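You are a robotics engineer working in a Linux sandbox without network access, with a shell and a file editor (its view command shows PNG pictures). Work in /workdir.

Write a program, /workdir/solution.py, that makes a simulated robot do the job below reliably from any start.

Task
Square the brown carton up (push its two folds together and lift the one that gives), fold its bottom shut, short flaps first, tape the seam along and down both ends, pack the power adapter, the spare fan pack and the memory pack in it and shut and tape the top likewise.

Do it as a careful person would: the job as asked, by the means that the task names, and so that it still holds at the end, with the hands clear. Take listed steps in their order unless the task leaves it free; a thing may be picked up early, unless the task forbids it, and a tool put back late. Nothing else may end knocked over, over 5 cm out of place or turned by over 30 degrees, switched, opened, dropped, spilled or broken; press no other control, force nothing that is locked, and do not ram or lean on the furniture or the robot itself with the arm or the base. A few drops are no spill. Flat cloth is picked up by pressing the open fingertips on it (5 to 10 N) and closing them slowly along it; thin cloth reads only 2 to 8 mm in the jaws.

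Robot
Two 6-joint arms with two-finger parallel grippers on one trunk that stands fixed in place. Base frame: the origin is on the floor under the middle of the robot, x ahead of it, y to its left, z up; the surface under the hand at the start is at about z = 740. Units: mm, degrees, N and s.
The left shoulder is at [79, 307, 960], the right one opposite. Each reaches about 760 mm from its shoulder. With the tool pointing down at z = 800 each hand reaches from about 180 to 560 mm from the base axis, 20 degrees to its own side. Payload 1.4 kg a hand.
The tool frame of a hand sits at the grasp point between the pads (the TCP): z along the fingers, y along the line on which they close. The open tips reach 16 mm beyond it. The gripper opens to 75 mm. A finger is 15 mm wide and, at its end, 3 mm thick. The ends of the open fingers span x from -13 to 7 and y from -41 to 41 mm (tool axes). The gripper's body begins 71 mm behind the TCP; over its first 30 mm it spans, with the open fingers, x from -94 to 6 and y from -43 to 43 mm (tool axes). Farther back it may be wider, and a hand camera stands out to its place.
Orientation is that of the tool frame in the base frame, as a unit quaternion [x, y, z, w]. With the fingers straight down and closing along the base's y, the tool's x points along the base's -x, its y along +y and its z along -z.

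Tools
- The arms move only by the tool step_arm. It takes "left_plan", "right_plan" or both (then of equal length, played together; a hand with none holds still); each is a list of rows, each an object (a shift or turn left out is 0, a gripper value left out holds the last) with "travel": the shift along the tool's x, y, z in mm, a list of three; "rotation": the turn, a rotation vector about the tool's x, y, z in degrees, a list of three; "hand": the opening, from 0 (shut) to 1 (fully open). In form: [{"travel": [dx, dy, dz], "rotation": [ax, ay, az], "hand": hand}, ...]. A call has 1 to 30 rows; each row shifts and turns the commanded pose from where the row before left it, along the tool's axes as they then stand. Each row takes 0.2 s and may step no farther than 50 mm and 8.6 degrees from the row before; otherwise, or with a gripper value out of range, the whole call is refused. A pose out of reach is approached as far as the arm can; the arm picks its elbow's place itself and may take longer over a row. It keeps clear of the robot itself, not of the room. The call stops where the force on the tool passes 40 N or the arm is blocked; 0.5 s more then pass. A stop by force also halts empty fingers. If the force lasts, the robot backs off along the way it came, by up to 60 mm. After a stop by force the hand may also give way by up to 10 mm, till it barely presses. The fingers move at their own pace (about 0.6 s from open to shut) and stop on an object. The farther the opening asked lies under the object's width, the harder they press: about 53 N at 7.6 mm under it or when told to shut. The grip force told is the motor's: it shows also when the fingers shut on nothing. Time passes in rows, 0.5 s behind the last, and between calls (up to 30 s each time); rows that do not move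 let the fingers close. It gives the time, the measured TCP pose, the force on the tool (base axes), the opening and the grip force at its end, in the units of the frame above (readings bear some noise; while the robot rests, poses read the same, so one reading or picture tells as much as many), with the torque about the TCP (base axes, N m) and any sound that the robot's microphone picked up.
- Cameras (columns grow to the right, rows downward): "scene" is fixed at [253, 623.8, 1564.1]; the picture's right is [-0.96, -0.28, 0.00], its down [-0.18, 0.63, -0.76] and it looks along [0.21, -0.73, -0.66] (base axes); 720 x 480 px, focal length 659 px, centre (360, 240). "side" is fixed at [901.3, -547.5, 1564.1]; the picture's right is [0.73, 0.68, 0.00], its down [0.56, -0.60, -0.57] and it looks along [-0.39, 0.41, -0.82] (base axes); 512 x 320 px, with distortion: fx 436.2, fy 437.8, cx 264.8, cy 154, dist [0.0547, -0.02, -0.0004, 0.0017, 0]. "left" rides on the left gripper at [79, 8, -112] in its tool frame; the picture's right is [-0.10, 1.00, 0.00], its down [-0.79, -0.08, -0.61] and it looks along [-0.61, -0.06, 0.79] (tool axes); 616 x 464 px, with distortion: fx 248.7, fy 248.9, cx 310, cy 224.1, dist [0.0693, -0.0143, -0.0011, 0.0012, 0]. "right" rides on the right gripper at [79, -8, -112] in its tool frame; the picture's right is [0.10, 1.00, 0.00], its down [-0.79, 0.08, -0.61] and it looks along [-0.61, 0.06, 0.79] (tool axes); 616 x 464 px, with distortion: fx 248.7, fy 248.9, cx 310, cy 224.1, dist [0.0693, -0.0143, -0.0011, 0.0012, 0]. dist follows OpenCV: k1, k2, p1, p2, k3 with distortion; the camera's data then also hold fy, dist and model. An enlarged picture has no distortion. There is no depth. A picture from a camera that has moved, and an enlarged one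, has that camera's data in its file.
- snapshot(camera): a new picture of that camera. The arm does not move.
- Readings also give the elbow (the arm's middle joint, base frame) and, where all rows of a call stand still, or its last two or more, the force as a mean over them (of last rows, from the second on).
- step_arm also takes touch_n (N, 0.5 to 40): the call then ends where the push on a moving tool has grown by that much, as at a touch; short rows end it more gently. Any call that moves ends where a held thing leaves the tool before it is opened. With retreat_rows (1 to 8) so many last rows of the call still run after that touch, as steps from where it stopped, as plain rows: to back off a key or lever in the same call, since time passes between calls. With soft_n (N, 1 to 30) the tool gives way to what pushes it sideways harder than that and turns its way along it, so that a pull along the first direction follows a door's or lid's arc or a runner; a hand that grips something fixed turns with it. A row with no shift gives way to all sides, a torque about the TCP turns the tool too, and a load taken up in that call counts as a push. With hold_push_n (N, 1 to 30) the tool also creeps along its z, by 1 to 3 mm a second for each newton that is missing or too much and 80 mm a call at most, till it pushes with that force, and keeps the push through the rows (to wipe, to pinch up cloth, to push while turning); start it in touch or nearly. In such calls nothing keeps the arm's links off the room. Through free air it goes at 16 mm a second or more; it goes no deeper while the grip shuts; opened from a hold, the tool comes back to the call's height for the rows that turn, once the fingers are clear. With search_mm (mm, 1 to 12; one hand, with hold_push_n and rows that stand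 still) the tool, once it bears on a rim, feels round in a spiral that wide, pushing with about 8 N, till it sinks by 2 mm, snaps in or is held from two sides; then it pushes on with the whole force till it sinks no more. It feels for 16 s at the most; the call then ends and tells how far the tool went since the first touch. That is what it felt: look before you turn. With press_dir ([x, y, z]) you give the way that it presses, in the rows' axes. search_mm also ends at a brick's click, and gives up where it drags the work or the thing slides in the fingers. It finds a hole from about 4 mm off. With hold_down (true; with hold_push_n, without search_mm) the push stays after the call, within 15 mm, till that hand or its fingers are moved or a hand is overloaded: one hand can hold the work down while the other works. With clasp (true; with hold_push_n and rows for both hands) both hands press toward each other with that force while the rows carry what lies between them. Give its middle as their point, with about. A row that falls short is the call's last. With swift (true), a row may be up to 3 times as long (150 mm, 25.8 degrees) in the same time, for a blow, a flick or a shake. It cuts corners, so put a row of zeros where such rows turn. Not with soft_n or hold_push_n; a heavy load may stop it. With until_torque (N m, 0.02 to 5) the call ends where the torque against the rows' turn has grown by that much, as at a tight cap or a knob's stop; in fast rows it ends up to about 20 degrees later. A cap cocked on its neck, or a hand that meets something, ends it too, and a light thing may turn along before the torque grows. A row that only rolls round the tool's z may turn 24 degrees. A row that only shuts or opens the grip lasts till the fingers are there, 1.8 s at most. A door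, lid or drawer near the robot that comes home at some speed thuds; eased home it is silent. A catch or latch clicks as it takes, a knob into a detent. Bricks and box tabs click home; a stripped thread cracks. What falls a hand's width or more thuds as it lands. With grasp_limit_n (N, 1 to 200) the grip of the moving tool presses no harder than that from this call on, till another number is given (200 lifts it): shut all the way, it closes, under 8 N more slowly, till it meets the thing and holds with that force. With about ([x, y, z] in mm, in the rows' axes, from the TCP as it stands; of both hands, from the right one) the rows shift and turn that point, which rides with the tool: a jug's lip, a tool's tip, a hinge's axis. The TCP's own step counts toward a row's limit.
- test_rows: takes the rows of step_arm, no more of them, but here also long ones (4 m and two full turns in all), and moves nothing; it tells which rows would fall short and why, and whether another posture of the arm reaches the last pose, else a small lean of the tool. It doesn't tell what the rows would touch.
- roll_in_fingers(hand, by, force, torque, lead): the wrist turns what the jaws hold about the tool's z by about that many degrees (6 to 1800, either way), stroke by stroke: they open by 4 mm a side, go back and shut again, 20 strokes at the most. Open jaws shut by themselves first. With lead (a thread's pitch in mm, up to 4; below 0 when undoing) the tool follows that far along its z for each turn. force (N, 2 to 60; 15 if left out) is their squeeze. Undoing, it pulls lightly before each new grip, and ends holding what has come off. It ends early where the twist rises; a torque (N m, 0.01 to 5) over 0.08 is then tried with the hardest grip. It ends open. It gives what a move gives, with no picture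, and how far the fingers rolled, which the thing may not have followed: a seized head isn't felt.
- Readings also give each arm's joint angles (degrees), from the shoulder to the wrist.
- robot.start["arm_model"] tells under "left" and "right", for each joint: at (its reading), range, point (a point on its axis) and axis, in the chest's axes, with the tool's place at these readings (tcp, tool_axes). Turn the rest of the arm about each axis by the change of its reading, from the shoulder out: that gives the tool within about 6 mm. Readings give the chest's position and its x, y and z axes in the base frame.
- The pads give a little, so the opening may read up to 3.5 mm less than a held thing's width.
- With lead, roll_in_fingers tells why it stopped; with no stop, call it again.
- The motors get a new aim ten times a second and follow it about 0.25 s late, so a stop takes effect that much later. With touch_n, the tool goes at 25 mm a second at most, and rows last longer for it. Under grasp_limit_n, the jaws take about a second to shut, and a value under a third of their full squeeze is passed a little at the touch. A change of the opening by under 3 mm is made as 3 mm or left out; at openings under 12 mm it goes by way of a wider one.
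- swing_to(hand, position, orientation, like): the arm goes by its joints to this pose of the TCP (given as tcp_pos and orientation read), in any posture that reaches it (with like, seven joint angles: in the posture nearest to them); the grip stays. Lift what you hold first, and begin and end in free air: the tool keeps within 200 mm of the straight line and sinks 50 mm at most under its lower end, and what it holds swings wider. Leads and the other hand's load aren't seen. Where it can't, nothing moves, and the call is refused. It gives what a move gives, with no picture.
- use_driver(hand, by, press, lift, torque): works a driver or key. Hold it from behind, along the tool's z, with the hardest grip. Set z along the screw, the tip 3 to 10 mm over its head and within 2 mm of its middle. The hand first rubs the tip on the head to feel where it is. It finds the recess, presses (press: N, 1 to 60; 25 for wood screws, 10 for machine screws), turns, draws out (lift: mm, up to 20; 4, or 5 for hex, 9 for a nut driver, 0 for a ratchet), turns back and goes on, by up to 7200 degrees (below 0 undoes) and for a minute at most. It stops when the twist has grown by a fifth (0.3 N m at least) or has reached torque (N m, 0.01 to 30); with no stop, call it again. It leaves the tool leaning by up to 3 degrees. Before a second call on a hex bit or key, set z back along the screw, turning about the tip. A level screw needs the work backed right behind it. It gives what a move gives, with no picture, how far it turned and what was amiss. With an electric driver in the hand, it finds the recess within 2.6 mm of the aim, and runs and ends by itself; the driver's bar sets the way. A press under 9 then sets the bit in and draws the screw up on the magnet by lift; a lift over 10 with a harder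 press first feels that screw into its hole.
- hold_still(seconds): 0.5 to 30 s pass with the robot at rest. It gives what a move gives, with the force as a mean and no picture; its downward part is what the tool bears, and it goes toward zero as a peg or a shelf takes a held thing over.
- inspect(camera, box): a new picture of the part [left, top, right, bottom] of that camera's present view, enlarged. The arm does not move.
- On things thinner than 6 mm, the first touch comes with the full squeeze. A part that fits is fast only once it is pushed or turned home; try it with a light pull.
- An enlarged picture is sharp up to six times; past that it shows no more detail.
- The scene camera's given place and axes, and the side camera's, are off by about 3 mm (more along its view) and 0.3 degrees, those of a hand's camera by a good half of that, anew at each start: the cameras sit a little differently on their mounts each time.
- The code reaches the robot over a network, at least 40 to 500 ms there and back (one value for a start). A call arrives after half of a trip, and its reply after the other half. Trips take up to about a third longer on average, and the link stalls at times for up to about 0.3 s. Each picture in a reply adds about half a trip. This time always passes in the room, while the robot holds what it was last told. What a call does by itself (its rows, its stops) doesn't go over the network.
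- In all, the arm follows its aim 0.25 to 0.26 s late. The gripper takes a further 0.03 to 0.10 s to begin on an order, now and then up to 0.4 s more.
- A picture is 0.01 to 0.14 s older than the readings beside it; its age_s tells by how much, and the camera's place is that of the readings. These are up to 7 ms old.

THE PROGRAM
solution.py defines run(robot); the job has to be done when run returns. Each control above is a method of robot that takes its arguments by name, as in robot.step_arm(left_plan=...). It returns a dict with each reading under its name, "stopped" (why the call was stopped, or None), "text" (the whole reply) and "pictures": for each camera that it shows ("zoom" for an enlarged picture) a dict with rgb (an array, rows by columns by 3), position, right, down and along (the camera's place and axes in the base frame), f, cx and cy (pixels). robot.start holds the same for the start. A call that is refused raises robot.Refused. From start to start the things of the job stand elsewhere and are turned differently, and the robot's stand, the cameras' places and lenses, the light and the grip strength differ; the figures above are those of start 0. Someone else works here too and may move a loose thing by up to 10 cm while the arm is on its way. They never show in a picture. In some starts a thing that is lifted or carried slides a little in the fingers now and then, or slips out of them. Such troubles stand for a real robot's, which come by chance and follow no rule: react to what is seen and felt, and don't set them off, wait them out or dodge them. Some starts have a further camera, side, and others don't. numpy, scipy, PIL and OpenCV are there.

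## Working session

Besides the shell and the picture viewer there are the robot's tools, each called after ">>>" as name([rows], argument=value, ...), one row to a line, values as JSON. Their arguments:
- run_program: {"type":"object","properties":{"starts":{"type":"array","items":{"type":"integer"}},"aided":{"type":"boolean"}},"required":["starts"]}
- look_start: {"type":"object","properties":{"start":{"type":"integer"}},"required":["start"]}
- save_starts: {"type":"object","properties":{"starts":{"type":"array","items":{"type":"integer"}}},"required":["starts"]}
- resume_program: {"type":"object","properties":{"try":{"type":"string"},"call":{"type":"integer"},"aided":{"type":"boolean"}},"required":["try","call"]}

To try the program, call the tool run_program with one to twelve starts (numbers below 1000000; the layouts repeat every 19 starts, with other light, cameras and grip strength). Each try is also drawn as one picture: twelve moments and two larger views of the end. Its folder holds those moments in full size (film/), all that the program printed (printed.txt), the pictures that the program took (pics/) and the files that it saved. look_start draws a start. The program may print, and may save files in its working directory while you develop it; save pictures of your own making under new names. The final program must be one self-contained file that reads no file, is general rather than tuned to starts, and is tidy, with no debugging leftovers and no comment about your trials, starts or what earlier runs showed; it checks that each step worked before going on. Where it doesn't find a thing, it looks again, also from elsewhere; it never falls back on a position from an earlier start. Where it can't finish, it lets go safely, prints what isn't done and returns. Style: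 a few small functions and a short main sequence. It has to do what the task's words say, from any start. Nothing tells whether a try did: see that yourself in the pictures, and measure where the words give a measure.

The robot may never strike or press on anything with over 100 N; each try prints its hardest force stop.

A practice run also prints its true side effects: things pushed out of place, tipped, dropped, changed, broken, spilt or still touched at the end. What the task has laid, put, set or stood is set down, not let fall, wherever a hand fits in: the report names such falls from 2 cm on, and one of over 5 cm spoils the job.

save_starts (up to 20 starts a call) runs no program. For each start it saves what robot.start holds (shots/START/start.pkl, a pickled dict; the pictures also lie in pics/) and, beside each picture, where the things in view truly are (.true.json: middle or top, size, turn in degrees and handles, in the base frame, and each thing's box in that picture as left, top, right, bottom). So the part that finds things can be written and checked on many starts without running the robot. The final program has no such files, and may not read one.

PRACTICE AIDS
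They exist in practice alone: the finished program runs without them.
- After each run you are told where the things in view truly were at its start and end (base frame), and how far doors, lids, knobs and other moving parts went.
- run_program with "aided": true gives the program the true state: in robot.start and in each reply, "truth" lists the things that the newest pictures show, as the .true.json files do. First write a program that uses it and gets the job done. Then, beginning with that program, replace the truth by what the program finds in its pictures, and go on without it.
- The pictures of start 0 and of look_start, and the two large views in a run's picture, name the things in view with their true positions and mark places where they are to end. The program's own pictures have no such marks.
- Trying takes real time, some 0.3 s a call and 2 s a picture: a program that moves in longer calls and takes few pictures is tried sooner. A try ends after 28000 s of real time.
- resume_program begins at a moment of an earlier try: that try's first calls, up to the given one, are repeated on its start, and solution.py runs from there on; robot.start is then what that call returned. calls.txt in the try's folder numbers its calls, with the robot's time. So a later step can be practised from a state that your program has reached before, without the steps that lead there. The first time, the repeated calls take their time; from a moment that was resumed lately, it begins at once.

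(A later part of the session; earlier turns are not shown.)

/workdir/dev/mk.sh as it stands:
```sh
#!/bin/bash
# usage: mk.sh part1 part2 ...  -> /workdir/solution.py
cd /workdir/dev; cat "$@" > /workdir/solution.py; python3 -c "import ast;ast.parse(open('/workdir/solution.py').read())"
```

```bash
cd /workdir && ls && wc -l src/*.py solution.py && cat mk.sh log.sh && cat dev/x2.py
```

```text
dev
ed.py
last.sh
log.sh
mk.sh
pics
pics.sh
runs
shots
solution.py
src
start0
tools_view.py
v
   206 src/a_geo.py
   197 src/b_rig.py
   329 src/c_vision.py
   123 src/d_cell.py
   134 src/e_look.py
   135 src/f_square.py
    98 src/g_flaps.py
   170 src/h_pack.py
   134 src/i_tape.py
   127 src/z_dbg.py
  1659 solution.py
  3312 total
#!/bin/bash
# mk.sh [extra.py]: final program, or with the debug part and an extra file
cd /workdir/src; cat [a-x]_*.py > /workdir/solution.py
if [ -n "$1" ]; then cat z_dbg.py /workdir/dev/$1 >> /workdir/solution.py; fi
python3 -c "import ast;ast.parse(open('/workdir/solution.py').read())"
#!/bin/bash
# log.sh [start]: log of the newest try (of that start)
cd /workdir; cat $(ls -d runs/*start${1:-*} | tail -1)/log.txt
def taping(cell):
    tape(cell); log('HEARD', cell.heard.count('rip'), cell.heard.count('snap'), against_truth(cell.carton))
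def run(robot):
    steps(begin(robot), ('surveyed', survey), ('room', make_room), ('standing', set_up), ('shut', shut_flaps), ('taped', taping),
          ('turned', turn_over), ('packed', pack_all), ('shut2', shut_flaps), ('taped2', taping), ('home', lambda c: shift_gun(c, c.gun_home)),
          ('end', lambda c: [rest(a) for a in c.arms.values()]))
```

```bash
cd /workdir && cat src/a_geo.py src/b_rig.py
```

```text
"""Squares a flat carton up, shuts and tapes its bottom, packs three things in it, and shuts and tapes its top.

Lengths are in mm, angles in degrees, forces in N. A pose is a 4 x 4 matrix in the base frame.
The carton's frame has X along the seam toward the robot's left, Y toward the front wall and Z toward the flaps in work.
"""
import collections
import heapq
import itertools
import math
import re

import cv2
import numpy as np
from scipy.spatial.distance import cdist
from scipy.spatial.transform import Rotation


class Trouble(Exception):
    """A step did not work."""


# ---------------------------------------------------------------- geometry

X, Y, Z = np.eye(3)
CORNERS = np.array(list(itertools.product((-1.0, 1.0), repeat=3)))


def sin(degrees):
    return np.sin(np.radians(degrees))


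def cos(degrees):
    return np.cos(np.radians(degrees))


def angle(y, x):
    return np.degrees(np.arctan2(y, x))


def unit(v):
    return np.asarray(v, float) / np.linalg.norm(v)


def rot(axis, degrees):
    """Rotation about an axis; a stack of them for an array of angles."""
    K = np.cross(np.eye(3), unit(axis))
    a = np.asarray(degrees, float)[..., None, None]
    return np.eye(3) + sin(a) * K + (1 - cos(a)) * (K @ K)


def rotvec(R):
    return Rotation.from_matrix(R).as_rotvec(degrees=True)


def from_rotvec(v):
    return Rotation.from_rotvec(np.array(v, float), degrees=True).as_matrix()


def pose(p=(0, 0, 0), R=np.eye(3)):
    T = np.zeros(np.broadcast_shapes(np.shape(p)[:-1], R.shape[:-2]) + (4, 4))
    T[..., :3, :3], T[..., :3, 3], T[..., 3, 3] = R, p, 1
    return T


def flat_pose(x, y, z, yaw):
    return pose(np.stack(np.broadcast_arrays(x, y, z), -1), rot(Z, yaw))


def heading(T):
    return angle(T[1, 0], T[0, 0])


def raised(T, height):
    return pose((0, 0, height)) @ T


def inv(T):
    return np.linalg.inv(T)


def apply(T, points):
    points = np.asarray(points, float)
    if points.ndim == 1:
        return T[..., :3, :3] @ points + T[..., :3, 3]
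    return points @ np.swapaxes(T[..., :3, :3], -1, -2) + T[..., None, :3, 3]


def between(A, B, t):
    return pose(A[:3, 3] + t * (B[:3, 3] - A[:3, 3]), A[:3, :3] @ from_rotvec(t * rotvec(A[:3, :3].T @ B[:3, :3])))


def nudged(T, change):
    """T, shifted by change[:3] and turned about its own origin by change[3:6]."""
    return pose(T[:3, 3] + change[:3], from_rotvec(change[3:6]) @ T[:3, :3])


def nudge_between(A, B):
    return np.r_[B[:3, 3] - A[:3, 3], rotvec(B[:3, :3] @ A[:3, :3].T)]


def aim(z, x):
    """Tool axes with the fingers along z and the camera's side as near to x as may be."""
    z = unit(z)
    x = unit(np.asarray(x, float) - z * np.dot(x, z))
    return np.column_stack([x, np.cross(z, x), z])


def tip_at(p, R):
    """Tool pose that puts the finger tips at p."""
    return pose(p, R) @ pose((0, 0, -16))


def block(low, high):
    return np.where(CORNERS < 0, low, high).astype(float)


def drum(x, y, radius, low, high, sides=24):
    a = np.arange(sides) * 360 / sides
    return np.array([(x + radius * cos(b), y + radius * sin(b), z) for b in a for z in (low, high)])


def box_around(T, points):
    """The box with the axes of T that holds these points of T's frame: its pose and half its size."""
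    low, high = np.min(points, 0), np.max(points, 0)
    return T @ pose((low + high) / 2), (high - low) / 2


def box_gap(points, box):
    """Distance of points from a box, below zero inside it."""
    d = np.abs(apply(inv(box[0]), points)) - box[1]
    return np.linalg.norm(np.maximum(d, 0), axis=-1) + np.minimum(d.max(-1), 0)


# ---------------------------------------------------------------- the arms

SIDE = {'left': 1.0, 'right': -1.0}
OTHER = {'left': 'right', 'right': 'left'}
LIMITS = np.array([[-148, 173], [-88, 118], [24, 175], [-88, 88], [2, 178], [-118, 118]], float)
STIFFNESS = np.array([80e3, 80e3, 80e3, 10e3, 10e3, 10e3])
LEVERS = np.array([7, 7, 6, 4, 3, 2])
NUDGES = np.array(list(itertools.product(range(-60, 61, 5), range(-60, 61, 5), range(-60, 61, 10))))
DOWN = aim(-Z, -X)
BEAM = block((-130, -480, 780), (160, 480, 850))
POLE = block((-110, -45, 780), (-15, 45, 1700))


def mount(hand):
    return np.array([60, 300 * SIDE[hand], 960])


def link_frames(hand, q):
    """Frames of the arm's links, from the shoulder to the tool, at joint angles q."""
    s, q = -SIDE[hand], np.moveaxis(q, -1, 0)
    T, frames = pose(mount(hand), rot(Z, s * q[0])), []
    for shift, axis, turn in (((20, 0, 0), Y, q[1]), ((0, 0, 264), Y, q[2]), ((-60, 0, 245), Y, q[3]),
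                              ((0, 0, 74), X, s * (q[4] - 90)), ((0, 0, 35.3), Z, s * q[5]), ((44, 0, 131), Z, 0)):
        T = T @ pose(shift, rot(axis, turn))
        frames.append(T)
    return frames


def joints_for(hand, T):
    """Elbow-up joint angles for tool poses. Beyond the arm's length the elbow's angle falls below its limit."""
    s = -SIDE[hand]
    w = np.moveaxis(apply(T, (-44, 0, -166.3)) - mount(hand), -1, 0)
    yaw = angle(w[1], w[0])
    R = rot(Z, -yaw) @ T[..., :3, :3]
    swing = -np.degrees(np.arcsin(np.clip(R[..., 1, 2], -1, 1)))
    pitch = (angle(R[..., 0, 2], R[..., 2, 2]) + 45) % 360 - 45
    r, z = np.hypot(w[0], w[1]) - 20 - 74 * sin(pitch), w[2] - 74 * cos(pitch)
    upper, fore = 264.0, math.hypot(60, 245)
    reach = (r * r + z * z - upper ** 2 - fore ** 2) / (2 * upper * fore)
    bend = np.degrees(np.arccos(np.clip(reach, -1, 1))) - 100 * np.maximum(reach - 1, 0)
    shoulder = angle(r, z) - angle(fore * sin(bend), upper + fore * cos(bend))
    elbow = bend + angle(60, 245)
    return np.stack([s * yaw, shoulder, elbow, pitch - shoulder - elbow, s * swing + 90, s * angle(R[..., 1, 0], R[..., 1, 1])], -1)


def joint_margin(q):
    return np.minimum(q - LIMITS[:, 0], LIMITS[:, 1] - q).min(-1)


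def joint_torques(hand, q, point, force, torque=0.0):
    """Torques (N mm) at the joints from a force at a point of the tool."""
    s, f = -SIDE[hand], link_frames(hand, q)
    axes = [s * Z, f[0][:3, 1], f[1][:3, 1], f[2][:3, 1], s * f[3][:3, 0], s * f[4][:3, 2]]
    origins = [mount(hand)] + [T[:3, 3] for T in f[:5]]
    return np.array([a @ (np.cross(point - o, force) + torque) for a, o in zip(axes, origins)])


def hand_parts(hand, width):
    """Corners of the convex parts of a hand in its tool frame: the fingers, the body and the camera."""
    w = width / 2
    finger = np.array([(-4, w, 16), (4, w, 16), (-4, w + 3, 16), (4, w + 3, 16), (-16, w, -5), (-16, w + 6, -5), (6, w + 8, -5),
                       (-45, w + 8, -30), (6, w + 15, -30), (-84, w, -64), (-84, w + 12, -64), (6, w, -64), (6, w + 26, -62)])
    camera = np.array([79, 8 * SIDE[hand], -112]) + 17 * CORNERS
    return [finger, finger * (1, -1, 1), block((-94, -48, -101), (6, 48, -66)), camera]


def arm_balls(hand, q, width, load=np.zeros((0, 3))):
    """Middles and radii of balls that cover the arm from the elbow on, with what the hand holds."""
    f = link_frames(hand, q)
    skin = np.vstack(hand_parts(hand, width) + [load, [(-44, y, z) for y in (-48, 48) for z in (-66, -101)], [(-94, 0, -85), (35, 0, -120)]])
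    groups = ((f[5], skin, 0), (f[5], [(-44, 0, -125), (-44, 0, -165)], 38), (f[2], [(0, 0, 74), (0, 0, 37), (0, 0, 0)], 48),
              (f[1], [(-60, 0, z) for z in range(0, 220, 50)], 42))
    return np.concatenate([apply(T, p) for T, p, _ in groups], -2), np.concatenate([[r] * len(p) for _, p, r in groups])


# ---------------------------------------------------------------- moving

class Arm:
    """One arm. Its poses are true ones: the errors of its readings, as far as the pictures have shown them, are taken off.

    The errors are the offsets of its joints (6), the lean (2) and shift (3) of its foot, and the seat of its camera (6)."""

    SPREAD = (0.6, 0.7, 0.6, 2.5, 1.2, 2.5, 0.4, 0.5, 3, 3, 3, 1.5, 1.5, 1.5, 0.2, 0.2, 0.2)
    PLAY = np.r_[0.15, 0.15, 0.15, 0.3, 0.3, 0.6, np.zeros(11)]

    def __init__(self, cell, name):
        self.cell, self.name = cell, name
        self.errors = np.r_[0, 1.0, 0.4, 0, 0, 0, 0, -1.1, np.zeros(9)]
        self.foot = self.foot_for(self.errors)
        self.held, self.hold, self.source, self.pressing = None, None, None, False
        self.follow_reading()

    def foot_for(self, errors):
        home, lean = pose((340, 280 * SIDE[self.name], 960), DOWN), pose(R=from_rotvec((errors[6], errors[7], 0)))
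        bent = lean @ link_frames(self.name, joints_for(self.name, home) + errors[:6])[-1]
        return pose(errors[8:11] + home[:3, 3] - bent[:3, 3]) @ lean

    def correct(self, change):
        self.errors = self.errors + change
        self.foot = self.foot_for(self.errors)

    def camera(self, given, errors):
        """True pose of the hand's camera, from the one given with its picture."""
        tool = self.foot_for(errors) @ link_frames(self.name, self.q + errors[:6])[-1]
        return tool @ nudged(inv(self.reading) @ given, errors[11:])

    def joints(self, T):
        return joints_for(self.name, inv(self.foot) @ T) - self.errors[:6]

    def tool(self, q):
        return self.foot @ link_frames(self.name, q + self.errors[:6])[-1]

    @property
    def reading(self):
        last = self.cell.last
        return pose(last[self.name + '_tcp_pos'], Rotation.from_quat(last[self.name + '_orientation']).as_matrix())

    @property
    def q(self):
        return joints_for(self.name, self.reading)

    @property
    def place(self):
        return self.tool(self.q)

    @property
    def aim(self):
        return self.tool(self.order)

    @property
    def tip(self):
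        return apply(self.place, (0, 0, 16))

    @property
    def width(self):
        return self.cell.last[self.name + '_gripper_width']

    @property
    def force(self):
        return np.array(self.cell.last[self.name + '_wrist_force'])

    @property
    def other(self):
        return self.cell.arms[OTHER[self.name]]

    def give(self, q, force, point):
        """How far the soft joints give way to a force at a point of the tool."""
        at = apply(link_frames(self.name, q)[-1], point)
        return np.degrees(joint_torques(self.name, q, at, np.asarray(force, float)) / STIFFNESS)

    def sag(self, q):
        if self.held is None:
            return np.zeros(6)
        return self.give(q, -self.held.weight * Z, apply(inv(self.hold), self.held.middle))

    def pushing(self, T, force, point=(0, 0, 0)):
        """The aim with which the tool, held up at T, pushes with this force."""
        q = self.joints(T)
        return self.tool(q + self.give(q, force, point))

    def follow_reading(self):
        self.sent, self.order = self.reading, self.q + self.sag(self.q)

    def rows(self, path, width):
        if joint_margin(path).min() < 0:
            raise Trouble(f'the {self.name} hand cannot reach its aim')
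        rows = []
        for q in path:
            T = link_frames(self.name, q - self.sag(q))[-1]
            step = inv(self.sent) @ T
            rows.append({'travel': step[:3, 3].tolist(), 'rotation': rotvec(step[:3, :3]).tolist()})
            self.sent, self.order = T, q
        if width is not None:
            rows[0]['hand'] = float(np.clip(width / 75, 0, 1))
        return rows

    def move(self, *poses, width=None, **options):
        self.cell.move({self: poses}, widths={self: width}, **options)

    def stay(self, rows=3, width=None, **options):
        self.cell.play({self: np.tile(self.order, (rows, 1))}, {self: width}, **options)

    def go(self, T, width=None):
        """Go to T by a free way."""
        self.cell.play({self: paced(self, route(self, self.joints(T)))}, {self: width})

    def hold_down(self, force):
        self.pressing = True
        self.stay(15, hold_push_n=force, press_dir=(self.reading[:3, :3].T @ -Z).tolist(), hold_down=True)

    def lift_off(self, *poses):
        """Leave a hold_down. The robot has shifted the aim by itself; the force tells by how much."""
        wrench = np.r_[self.force, 1000 * np.array(self.cell.last[self.name + '_torque'])]
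        self.order = self.q - np.degrees(joint_torques(self.name, self.q, self.reading[:3, 3], wrench[:3], wrench[3:]) / STIFFNESS)
        self.sent, self.pressing = link_frames(self.name, self.order)[-1], False
        self.move(*poses)
        self.follow_reading()

    def balls(self, q, width=None):
        load = np.zeros((0, 3)) if self.held is None else apply(inv(self.hold), self.held.skin())
        middles, radii = arm_balls(self.name, q + self.errors[:6], self.width if width is None else width, load)
        return apply(self.foot, middles), radii

    def clearance(self, q, width=None, boxes=None):
        """Least distance from things, from the other arm and from its own upper arm, at these joint angles."""
        middles, radii = self.balls(q, width)
        others, their_radii = self.other.balls(self.other.q)
        gaps = [box_gap(middles, box) for box in (self.cell.obstacles() if boxes is None else boxes)]
        gaps.append((cdist(middles.reshape(-1, 3), others) - their_radii - 15).min(1).reshape(middles.shape[:-1]))
        upper = apply(link_frames(self.name, q)[0], [(0, 0, z) for z in range(-50, 151, 50)])
        gaps.append(np.linalg.norm(middles[..., None, :] - upper[..., None, :, :], axis=-1).min(-1) - 52)
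        return (np.min(gaps, 0) - radii).min(-1)

    def eased(self, T, point=(0, 0, 16), margin=12.0):
        """T, turned about a point of the tool as little as the reach asks."""
        if joint_margin(self.joints(T)) >= margin:
            return T
        choices = pose(apply(T, point), from_rotvec(NUDGES) @ T[:3, :3]) @ pose(-np.asarray(point, float))
        return choices[np.argmin(np.linalg.norm(NUDGES, axis=1) + 10 * np.maximum(margin - joint_margin(self.joints(choices)), 0))]


def route(arm, goal):
    """Corners of a way through the joint angles that keeps clear of things; an A* search that tests its edges late."""
    ends = np.array([arm.order, goal])
    lifted = [raised(T, up) @ pose((0, 0, -back)) for T in arm.tool(ends) for up, back in ((60, 0), (130, 0), (0, 70), (70, 70))]
    dice = arm.cell.dice
    spots = ends[0] + dice.random((500, 1)) * (goal - ends[0]) + dice.normal(size=(500, 6)) * (20, 25, 30, 30, 25, 30)
    spots = np.vstack([arm.joints(np.array(lifted)), spots])
    spots = spots[joint_margin(spots) > 3]
    boxes = arm.cell.obstacles()
    spots = np.vstack([ends, spots[arm.clearance(spots, boxes=boxes) > 30][:70]])
    length, end_gaps = cdist(spots * LEVERS, spots * LEVERS), arm.clearance(ends, boxes=boxes)

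    def lack(a, b):
        q = np.linspace(spots[a], spots[b], int(length[a, b] / 15) + 2)
        needed = np.minimum(28, (end_gaps - 2 + 0.15 * cdist(q * LEVERS, ends * LEVERS)).min(1))
        return np.maximum(needed - arm.clearance(q, boxes=boxes), 0).max()

    queue, done = [(0.0, 0.0, (0,), True)], set()
    while True:
        _, cost, way, tested = heapq.heappop(queue)
        if way[-1] in done:
            continue
        if not tested:
            cost += 40 * lack(*way[-2:])
            heapq.heappush(queue, (cost + length[way[-1], 1], cost, way, True))
        elif way[-1] != 1:
            done.add(way[-1])
            for k, leg in enumerate(length[way[-1]] + 20):
                heapq.heappush(queue, (cost + leg + length[k, 1], cost + leg, way + (k,), False))
        elif max(map(lack, way, way[1:])) > 20:
            raise Trouble(f'the {arm.name} hand has no free way')
        else:
            return spots[list(way)]


def paced(arm, corners):
    """Joint angles, row by row, along a way, with a short halt at each corner."""
    path = []
    for a, b in zip(corners, corners[1:]):
        share = np.linspace(0, 1, 40)
        T = arm.tool(a + share[:, None] * (b - a))
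        rows = np.r_[0, np.cumsum(rows_between(T[:-1], T[1:], *((32, 7) if arm.held is None else (20, 4.5))))]
        path += [a + s * (b - a) for s in np.interp(np.linspace(0, rows[-1], int(rows[-1]) + 2)[1:], rows, share)] + [b]


def rows_between(A, B, step, turn):
    gap = inv(A) @ B
    return np.maximum(np.linalg.norm(gap[..., :3, 3], axis=-1) / step, np.linalg.norm(rotvec(gap[..., :3, :3]), axis=-1) / turn)
```

```bash
cd /workdir && cat src/c_vision.py
```

```text
# ---------------------------------------------------------------- pictures

class SceneCamera:
    name, SPREAD, PLAY = 'scene', (3, 3, 4, 0.3, 0.3, 0.3), np.full(6, 0.03)

    def __init__(self):
        self.errors = np.zeros(6)

    def correct(self, change):
        self.errors = self.errors + change

    @staticmethod
    def camera(given, errors):
        return nudged(given, errors)


class View:
    """A picture without lens distortion, and which of its pixels are free of the robot and of other things."""

    def __init__(self, eye, picture):
        axes = np.column_stack([picture['right'], picture['down'], picture['along']])
        self.eye, self.given = eye, pose(picture['position'], Rotation.from_matrix(axes).as_matrix())
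        self.place = eye.camera(self.given, eye.errors)
        self.f = np.array([picture['f'], picture.get('fy', picture['f'])], float)
        self.centre = np.array([picture['cx'], picture['cy']]) - 0.5
        height, width = picture['rgb'].shape[:2]
        K = np.array([[self.f[0], 0, self.centre[0]], [0, self.f[1], self.centre[1]], [0, 0, 1]])
        u, v = cv2.initUndistortRectifyMap(K, np.array(picture.get('dist', np.zeros(5))), None, K, (width, height), cv2.CV_32FC1)
        self.rgb = cv2.GaussianBlur(cv2.remap(picture['rgb'].astype(np.float32), u, v, cv2.INTER_LINEAR), (0, 0), 0.7)
        self.inside = ((u > 1) & (v > 1) & (u < width - 2) & (v < height - 2)).astype(np.float32)
        self.free, self.ground = self.inside.copy(), np.median(self.rgb, (0, 1))

    def pixels(self, local):
        return local[..., :2] / np.maximum(local[..., 2:], 5.0) * self.f + self.centre

    def project(self, points):
        return self.pixels(apply(inv(self.place), points))

    def hide(self, corners, spread):
        """Mark what a convex thing covers as not seen."""
        local = apply(inv(self.place), corners)
        if local[:, 2].max() > 20:
            hull = cv2.convexHull(np.clip(self.pixels(local), -5000, 5000).astype(np.int32))
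            cv2.fillConvexPoly(self.free, hull, 0)
            cv2.polylines(self.free, [hull], True, 0, 2 * spread + 1)

    def hide_arm(self, arm):
        for part in hand_parts(arm.name, arm.width)[:3 if arm is self.eye else 4]:
            self.hide(apply(arm.place, part), 5)
        frames = link_frames(arm.name, arm.q)
        spine = [mount(arm.name), *(apply(frames[k], p) for k, p in ((0, (0, 0, 0)), (1, (0, 0, 0)), (1, (-60, 0, 0)), (2, (0, 0, 0)),
                                                                     (3, (0, 0, 0)), (5, (-44, 0, -135))))]
        for a, b in zip(spine, spine[1:]):
            for middle in apply(inv(self.place), np.linspace(a, b, 8)):
                if middle[2] > 40 and arm is not self.eye:
                    cv2.circle(self.free, np.int32(self.pixels(middle)).tolist(), int(58 * self.f[0] / middle[2]), 0, -1)
        if arm is self.eye:
            self.free[int(self.centre[1] + 0.3 * self.f[1]):] = 0

    def tint(self):
        """Logarithms of red, green and blue against the board's."""
        return np.moveaxis(np.log((self.rgb + 8) / (self.ground + 8)).astype(np.float32), -1, 0)


def sample(image, pixels):
    flat = np.asarray(pixels, np.float32).reshape(-1, pixels.shape[-2], 2)
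    return cv2.remap(image, flat[..., 0], flat[..., 1], cv2.INTER_LINEAR).reshape(pixels.shape[:-1] + image.shape[2:])


def commonest(colours):
    logs = np.log(colours + 8)
    logs -= 0.8 * logs.mean(1, keepdims=True)
    alike = cdist(logs, logs) < 0.06
    return np.median(colours[alike[alike.sum(1).argmax()]], 0)


def ramp(value, low, high):
    return np.clip((value - low) / (high - low), 0, 1).astype(np.float32)


# Each of these gives how much each pixel looks like a part of the thing, and how much like that thing alone.

def carton_colours(view):
    r, _, b = np.moveaxis(view.rgb, -1, 0)
    brown = ramp((r - b) / (r + b + 12), -0.04, 0.3)
    return brown, brown


def gun_colours(view):
    r, g, _ = np.moveaxis(view.rgb, -1, 0)
    return carton_colours(view)[0], ramp((r - g) / (r + g + 12), 0.17, 0.3)


def board_colours(view):
    _, g, b = view.tint()
    grey = ramp(b + 3 * (b - g), -0.8, 0.25)
    return grey, 0.25 * grey


def black_colours(view):
    r, g, b = view.tint()
    dark = ramp(-np.maximum(np.maximum(r, g), b), 0.15, 1.0)
    return dark, dark


def printed_colours(view, ink):
    r, g, b = view.tint()
    return np.maximum(ink, np.maximum(ramp(r + g + b, 0.2, 1.4), ramp(r - b, 0.04, 0.25))), ink


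def blue_colours(view):
    r, g, b = view.tint()
    return printed_colours(view, ramp(np.minimum(b - r, 2.5 * (b - g)), 0.1, 0.6))


def green_colours(view):
    r, g, b = view.tint()
    return printed_colours(view, ramp(np.minimum(g - r, g - b), 0.05, 0.3))


def outline(view, parts, spacing=3.5):
    """Points on the outline of convex parts (corners in the camera's frame), as shares between two corners, with outward normals."""
    hulls, ends, shares, normals, first = [], [np.zeros((0, 2), int)], [np.zeros(0)], [np.zeros((0, 2))], 0
    for corners in parts:
        if corners[:, 2].min() > 15:
            pixels = view.pixels(corners)
            order = cv2.convexHull(pixels.astype(np.float32), returnPoints=False)[:, 0]
            sides = np.roll(pixels[order], -1, 0) - pixels[order]
            lengths = np.linalg.norm(sides, axis=1) + 1e-9
            outward = sides[:, ::-1] * (1, -1) / lengths[:, None]
            run = np.r_[0, np.cumsum(np.minimum(lengths, 600))]
            at = np.arange(spacing / 2, run[-1], spacing)
            k = np.searchsorted(run, at) - 1
            hulls.append((outward, (pixels[order] * outward).sum(1)))
            ends.append(first + np.c_[order[k], np.roll(order, -1)[k]])
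            shares.append((at - run[k]) / np.diff(run)[k])
            normals.append(outward[k])
        first += len(corners)
    ends, shares, normals = np.vstack(ends), np.concatenate(shares)[:, None], np.vstack(normals)
    pixels = outline_pixels(view, parts, ends, shares)
    keep = (pixels > 2).all(1) & (pixels < np.array(view.free.shape[::-1]) - 3).all(1)
    for (outward, limits), out in itertools.product(hulls, (0.3, 2.0, 5.0)):
        keep &= ((pixels + out * normals) @ outward.T - limits).max(1) > 0
    return ends[keep], shares[keep], normals[keep]


def outline_pixels(view, parts, ends, shares):
    corners = np.vstack(parts)
    return view.pixels(corners[ends[:, 0]] * (1 - shares) + corners[ends[:, 1]] * shares)


def edges_near(view, likeness, pixels, normals, reach):
    """Along each normal: how far off the thing's edge is, and how clear it is (below 0 where it is hidden)."""
    steps = np.arange(-reach - 4, reach + 4.1, 0.5)
    lines = pixels[:, None] + steps[:, None] * normals[:, None]
    kernel = np.r_[np.linspace(0.5, 1, 8), 0, -np.linspace(1, 0.5, 8)][None] / 6
    drop = cv2.filter2D(sample(likeness, lines), -1, kernel)[:, 8:-8]
    clear = cv2.erode(sample(view.free, lines), np.ones((1, 13)))[:, 8:-8] > 0.99
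    steps = steps[8:-8]
    peaks = clear & (drop >= np.roll(drop, 1, 1)) & (drop >= np.roll(drop, -1, 1))
    peaks[:, [0, -1]] = False
    score = np.where(peaks, drop * (1 - 0.5 * (steps / reach) ** 2), 0)
    best = np.clip(score.argmax(1), 1, len(steps) - 2)
    a, b, c = (drop[np.arange(len(best)), best + k] for k in (-1, 0, 1))
    offset = steps[best] + np.clip(0.25 * (a - c) / np.minimum(a - 2 * b + c, -1e-6), -0.25, 0.25)
    return offset, np.where(clear[:, len(steps) // 2], np.where(score.max(1) > 0, b, 0), -1)


Fit = collections.namedtuple('Fit', 'change covariance share count')


def fit_outline(view, likeness, shape, expected):
    """Find the change x, of expected covariance, at which the parts shape(x) match the picture."""
    prior, x = inv(expected), np.zeros(len(expected))
    for reach in (28, 22, 16, 12, 9, 6, 4, 4):
        parts = shape(x)
        ends, shares, normals = outline(view, parts)
        if len(ends) < 8:
            return Fit(x, expected, 0.0, 0)
        pixels = outline_pixels(view, parts, ends, shares)
        J = np.column_stack([((outline_pixels(view, shape(x + 0.05 * e), ends, shares) - pixels) * normals).sum(1) / 0.05
                             for e in np.eye(len(x))])
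        offset, clearness = edges_near(view, likeness, pixels, normals, reach)
        trust, step = ramp(clearness, 0.1, 0.4), np.zeros(len(x))
        for scale in reach * np.array([0.6, 0.4, 0.3, 0.2, 0.2]):
            miss = offset - J @ step
            weight = trust / (1 + (miss / scale) ** 2) ** 2 / (1.3 + 0.35 * reach) ** 2
            information = J.T @ (J * weight[:, None]) + prior
            step = np.linalg.solve(information, J.T @ (weight * offset) - prior @ x)
        x = x + step
    count = int(((np.abs(miss) < 2.0) & (trust > 0.3)).sum())
    return Fit(x, inv(information), count / max((clearness >= 0).sum(), 1), count)


def likely_places(view, thing, middle, values, reach, cell_size=4):
    """The best few places for a thing: its outline is slid over the picture as that falls on the level of its middle."""
    likeness, mark = thing.colours(view)
    steps = np.arange(-reach - thing.radius - 30, reach + thing.radius + 30, cell_size)
    grid = middle[:3, 3] + np.stack(np.broadcast_arrays(steps[None], steps[:, None], 0), -1)
    pixels = view.project(grid)
    free = sample(view.free, pixels) * (apply(inv(view.place), grid)[..., 2] > 30)
    evidence, marked = ((sample(image, pixels) * free).astype(np.float32) for image in (likeness - 0.5, mark))
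    distance = np.linalg.norm(grid - middle[:3, 3], axis=-1)
    allowed = thing.cell.on_board(grid, -30) & (distance < reach)
    turns, scores = [nudged(middle, np.r_[np.zeros(5), yaw]) for yaw in thing.yaws], []
    for T in turns:
        stamp = np.zeros((int(2 * thing.radius + 120) // cell_size | 1,) * 2, np.float32)
        for part in thing.parts(values):
            rays = apply(T, part) - view.place[:3, 3]
            shadow = view.place[:3, 3] + rays * (middle[2, 3] - view.place[2, 3]) / np.minimum(rays[:, 2:], -20) - middle[:3, 3]
            cv2.fillConvexPoly(stamp, cv2.convexHull(np.int32(np.round(shadow[:, :2] / cell_size + len(stamp) // 2))), 1)
        inner, outer = stamp - cv2.erode(stamp, np.ones((7, 7))), cv2.dilate(stamp, np.ones((7, 7))) - stamp
        edged = cv2.filter2D(evidence, -1, inner / inner.sum() - outer / outer.sum(), borderType=0)
        filled = cv2.filter2D(marked, -1, stamp / stamp.sum(), borderType=0)
        scores.append(np.where(allowed & (filled > 0.08), edged + filled - 0.03 * distance / reach, -1))
    scores, places = np.array(scores), []
    while len(places) < 4 and scores.max() > 0.15:
        k, row, column = np.unravel_index(scores.argmax(), scores.shape)
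        places.append(pose(grid[row, column], turns[k][:3, :3]))
        scores[max(k - 1, 0):k + 2, max(row - 6, 0):row + 7, max(column - 6, 0):column + 7] = -1
    return places


# ---------------------------------------------------------------- the things

class Thing:
    """A thing with the corners of its convex parts in its own frame. Its place is None while it is not known.

    Its guesses are other pairs of place and values that it may have, till it is seen again."""

    def __init__(self, cell, name, colours, shape, yaws, weight=0.0, middle=(0, 0, 0)):
        self.cell, self.name, self.colours, self.shape, self.yaws = cell, name, colours, shape, yaws
        self.weight, self.middle = weight, middle
        self.place, self.values, self.guesses = None, np.zeros(0), []

    def parts(self, values=None):
        return self.shape

    def skin(self):
        return np.vstack([part[::len(part) // 20 * 2 + 1] for part in self.parts()])

    @property
    def radius(self):
        return np.linalg.norm(self.skin(), axis=1).max()

    def box(self):
        return box_around(self.place, self.skin())

    def matches(self, fit):
        return fit.share > {self.cell.board: 0.55, self.cell.gun: 0.63}.get(self, 0.7) and fit.count > 22

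    def expect(self, spread, *guesses):
        (self.place, self.values), *self.guesses = guesses
        self.cell.belief.reset(self, spread)

    def correct(self, change):
        if self.place is not None:
            self.place, self.values = nudged(self.place, change), self.values + change[6:]


class Carton(Thing):
    """Its values are the skew (0 when square) and the angles of the flaps: left, right, front, back at +Z, then at -Z."""

    def __init__(self, cell):
        super().__init__(cell, 'carton', carton_colours, None, range(-36, 37, 6))
        self.values = np.r_[88.0, np.zeros(8)]

    def parts(self, values=None):
        skew, *flaps = self.values if values is None else values
        across, parts = np.array([sin(skew), cos(skew), 0]), []
        for k, (middle, way, length, height) in enumerate(((110 * X, across, 75, 41.5), (-110 * X, -across, 75, 41.5),
                                                           (75 * across, -X, 110, 45.5), (-75 * across, X, 110, 45.5))):
            out = np.array([way[1], -way[0], 0])
            middle = middle + 1.75 * out
            parts.append(middle + CORNERS @ np.array([length * way, 1.75 * out, height * Z]))
            for up, fold in ((Z, flaps[k]), (-Z, flaps[k + 4])):
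                along, face = cos(fold) * up - sin(fold) * out, cos(fold) * out + sin(fold) * up
                parts.append(middle + height * up + 38 * along + CORNERS @ np.array([(length - 2) * way, 1.75 * face, 38 * along]))
        return parts


class Belief:
    """A Kalman filter over the errors of arms and cameras and the places of things."""

    def __init__(self):
        self.spans, self.covariance = {}, np.zeros((0, 0))

    def reset(self, item, spread):
        if item not in self.spans:
            self.spans[item] = len(self.covariance) + np.arange(len(spread))
            self.covariance = np.pad(self.covariance, (0, len(spread)))
        self.covariance[self.spans[item]] = self.covariance[:, self.spans[item]] = 0
        self.loosen(item, spread)

    def loosen(self, item, spread):
        span = self.spans[item][:len(spread)]
        self.covariance[span, span] += np.square(spread)

    def link(self, view, thing, place):
        """How a thing's look in a picture hangs on all that is estimated, and the covariance to expect of that look."""
        eye = view.eye
        J = np.column_stack([nudge_between(place, view.place @ inv(eye.camera(view.given, eye.errors + 0.01 * e)) @ place) / 0.01
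                             for e in np.eye(len(eye.errors))])
        A = np.zeros((len(self.spans[thing]), len(self.covariance)))
        A[:, self.spans[thing]], A[:6, self.spans[eye]] = np.eye(len(A)), J
        expected = A @ self.covariance @ A.T + 1e-4 * np.eye(len(A))
        expected[:6, :6] += J * eye.PLAY ** 2 @ J.T
        return A, expected

    def fit(self, view, thing, place, values):
        def shape(x):
            T = inv(view.place) @ nudged(place, x)
            return [apply(T, part) for part in thing.parts(values + x[6:])]
        return fit_outline(view, thing.colours(view)[0], shape, self.link(view, thing, place)[1])

    def best_fit(self, view, thing, guesses):
        """The fit, place and values of the guess that matches a view best, or None."""
        fits = [(self.fit(view, thing, *guess), *guess) for guess in guesses]
        return max((f for f in fits if thing.matches(f[0])), key=lambda f: f[0].share ** 3 * f[0].count, default=None)

    def update(self, view, thing, fit):
        A, expected = self.link(view, thing, thing.place)
        gain = self.covariance @ A.T @ inv(expected)
        self.covariance -= gain @ (expected - fit.covariance) @ gain.T
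        for item, span in self.spans.items():
            item.correct(gain[span] @ fit.change)
        view.place = view.eye.camera(view.given, view.eye.errors)
```

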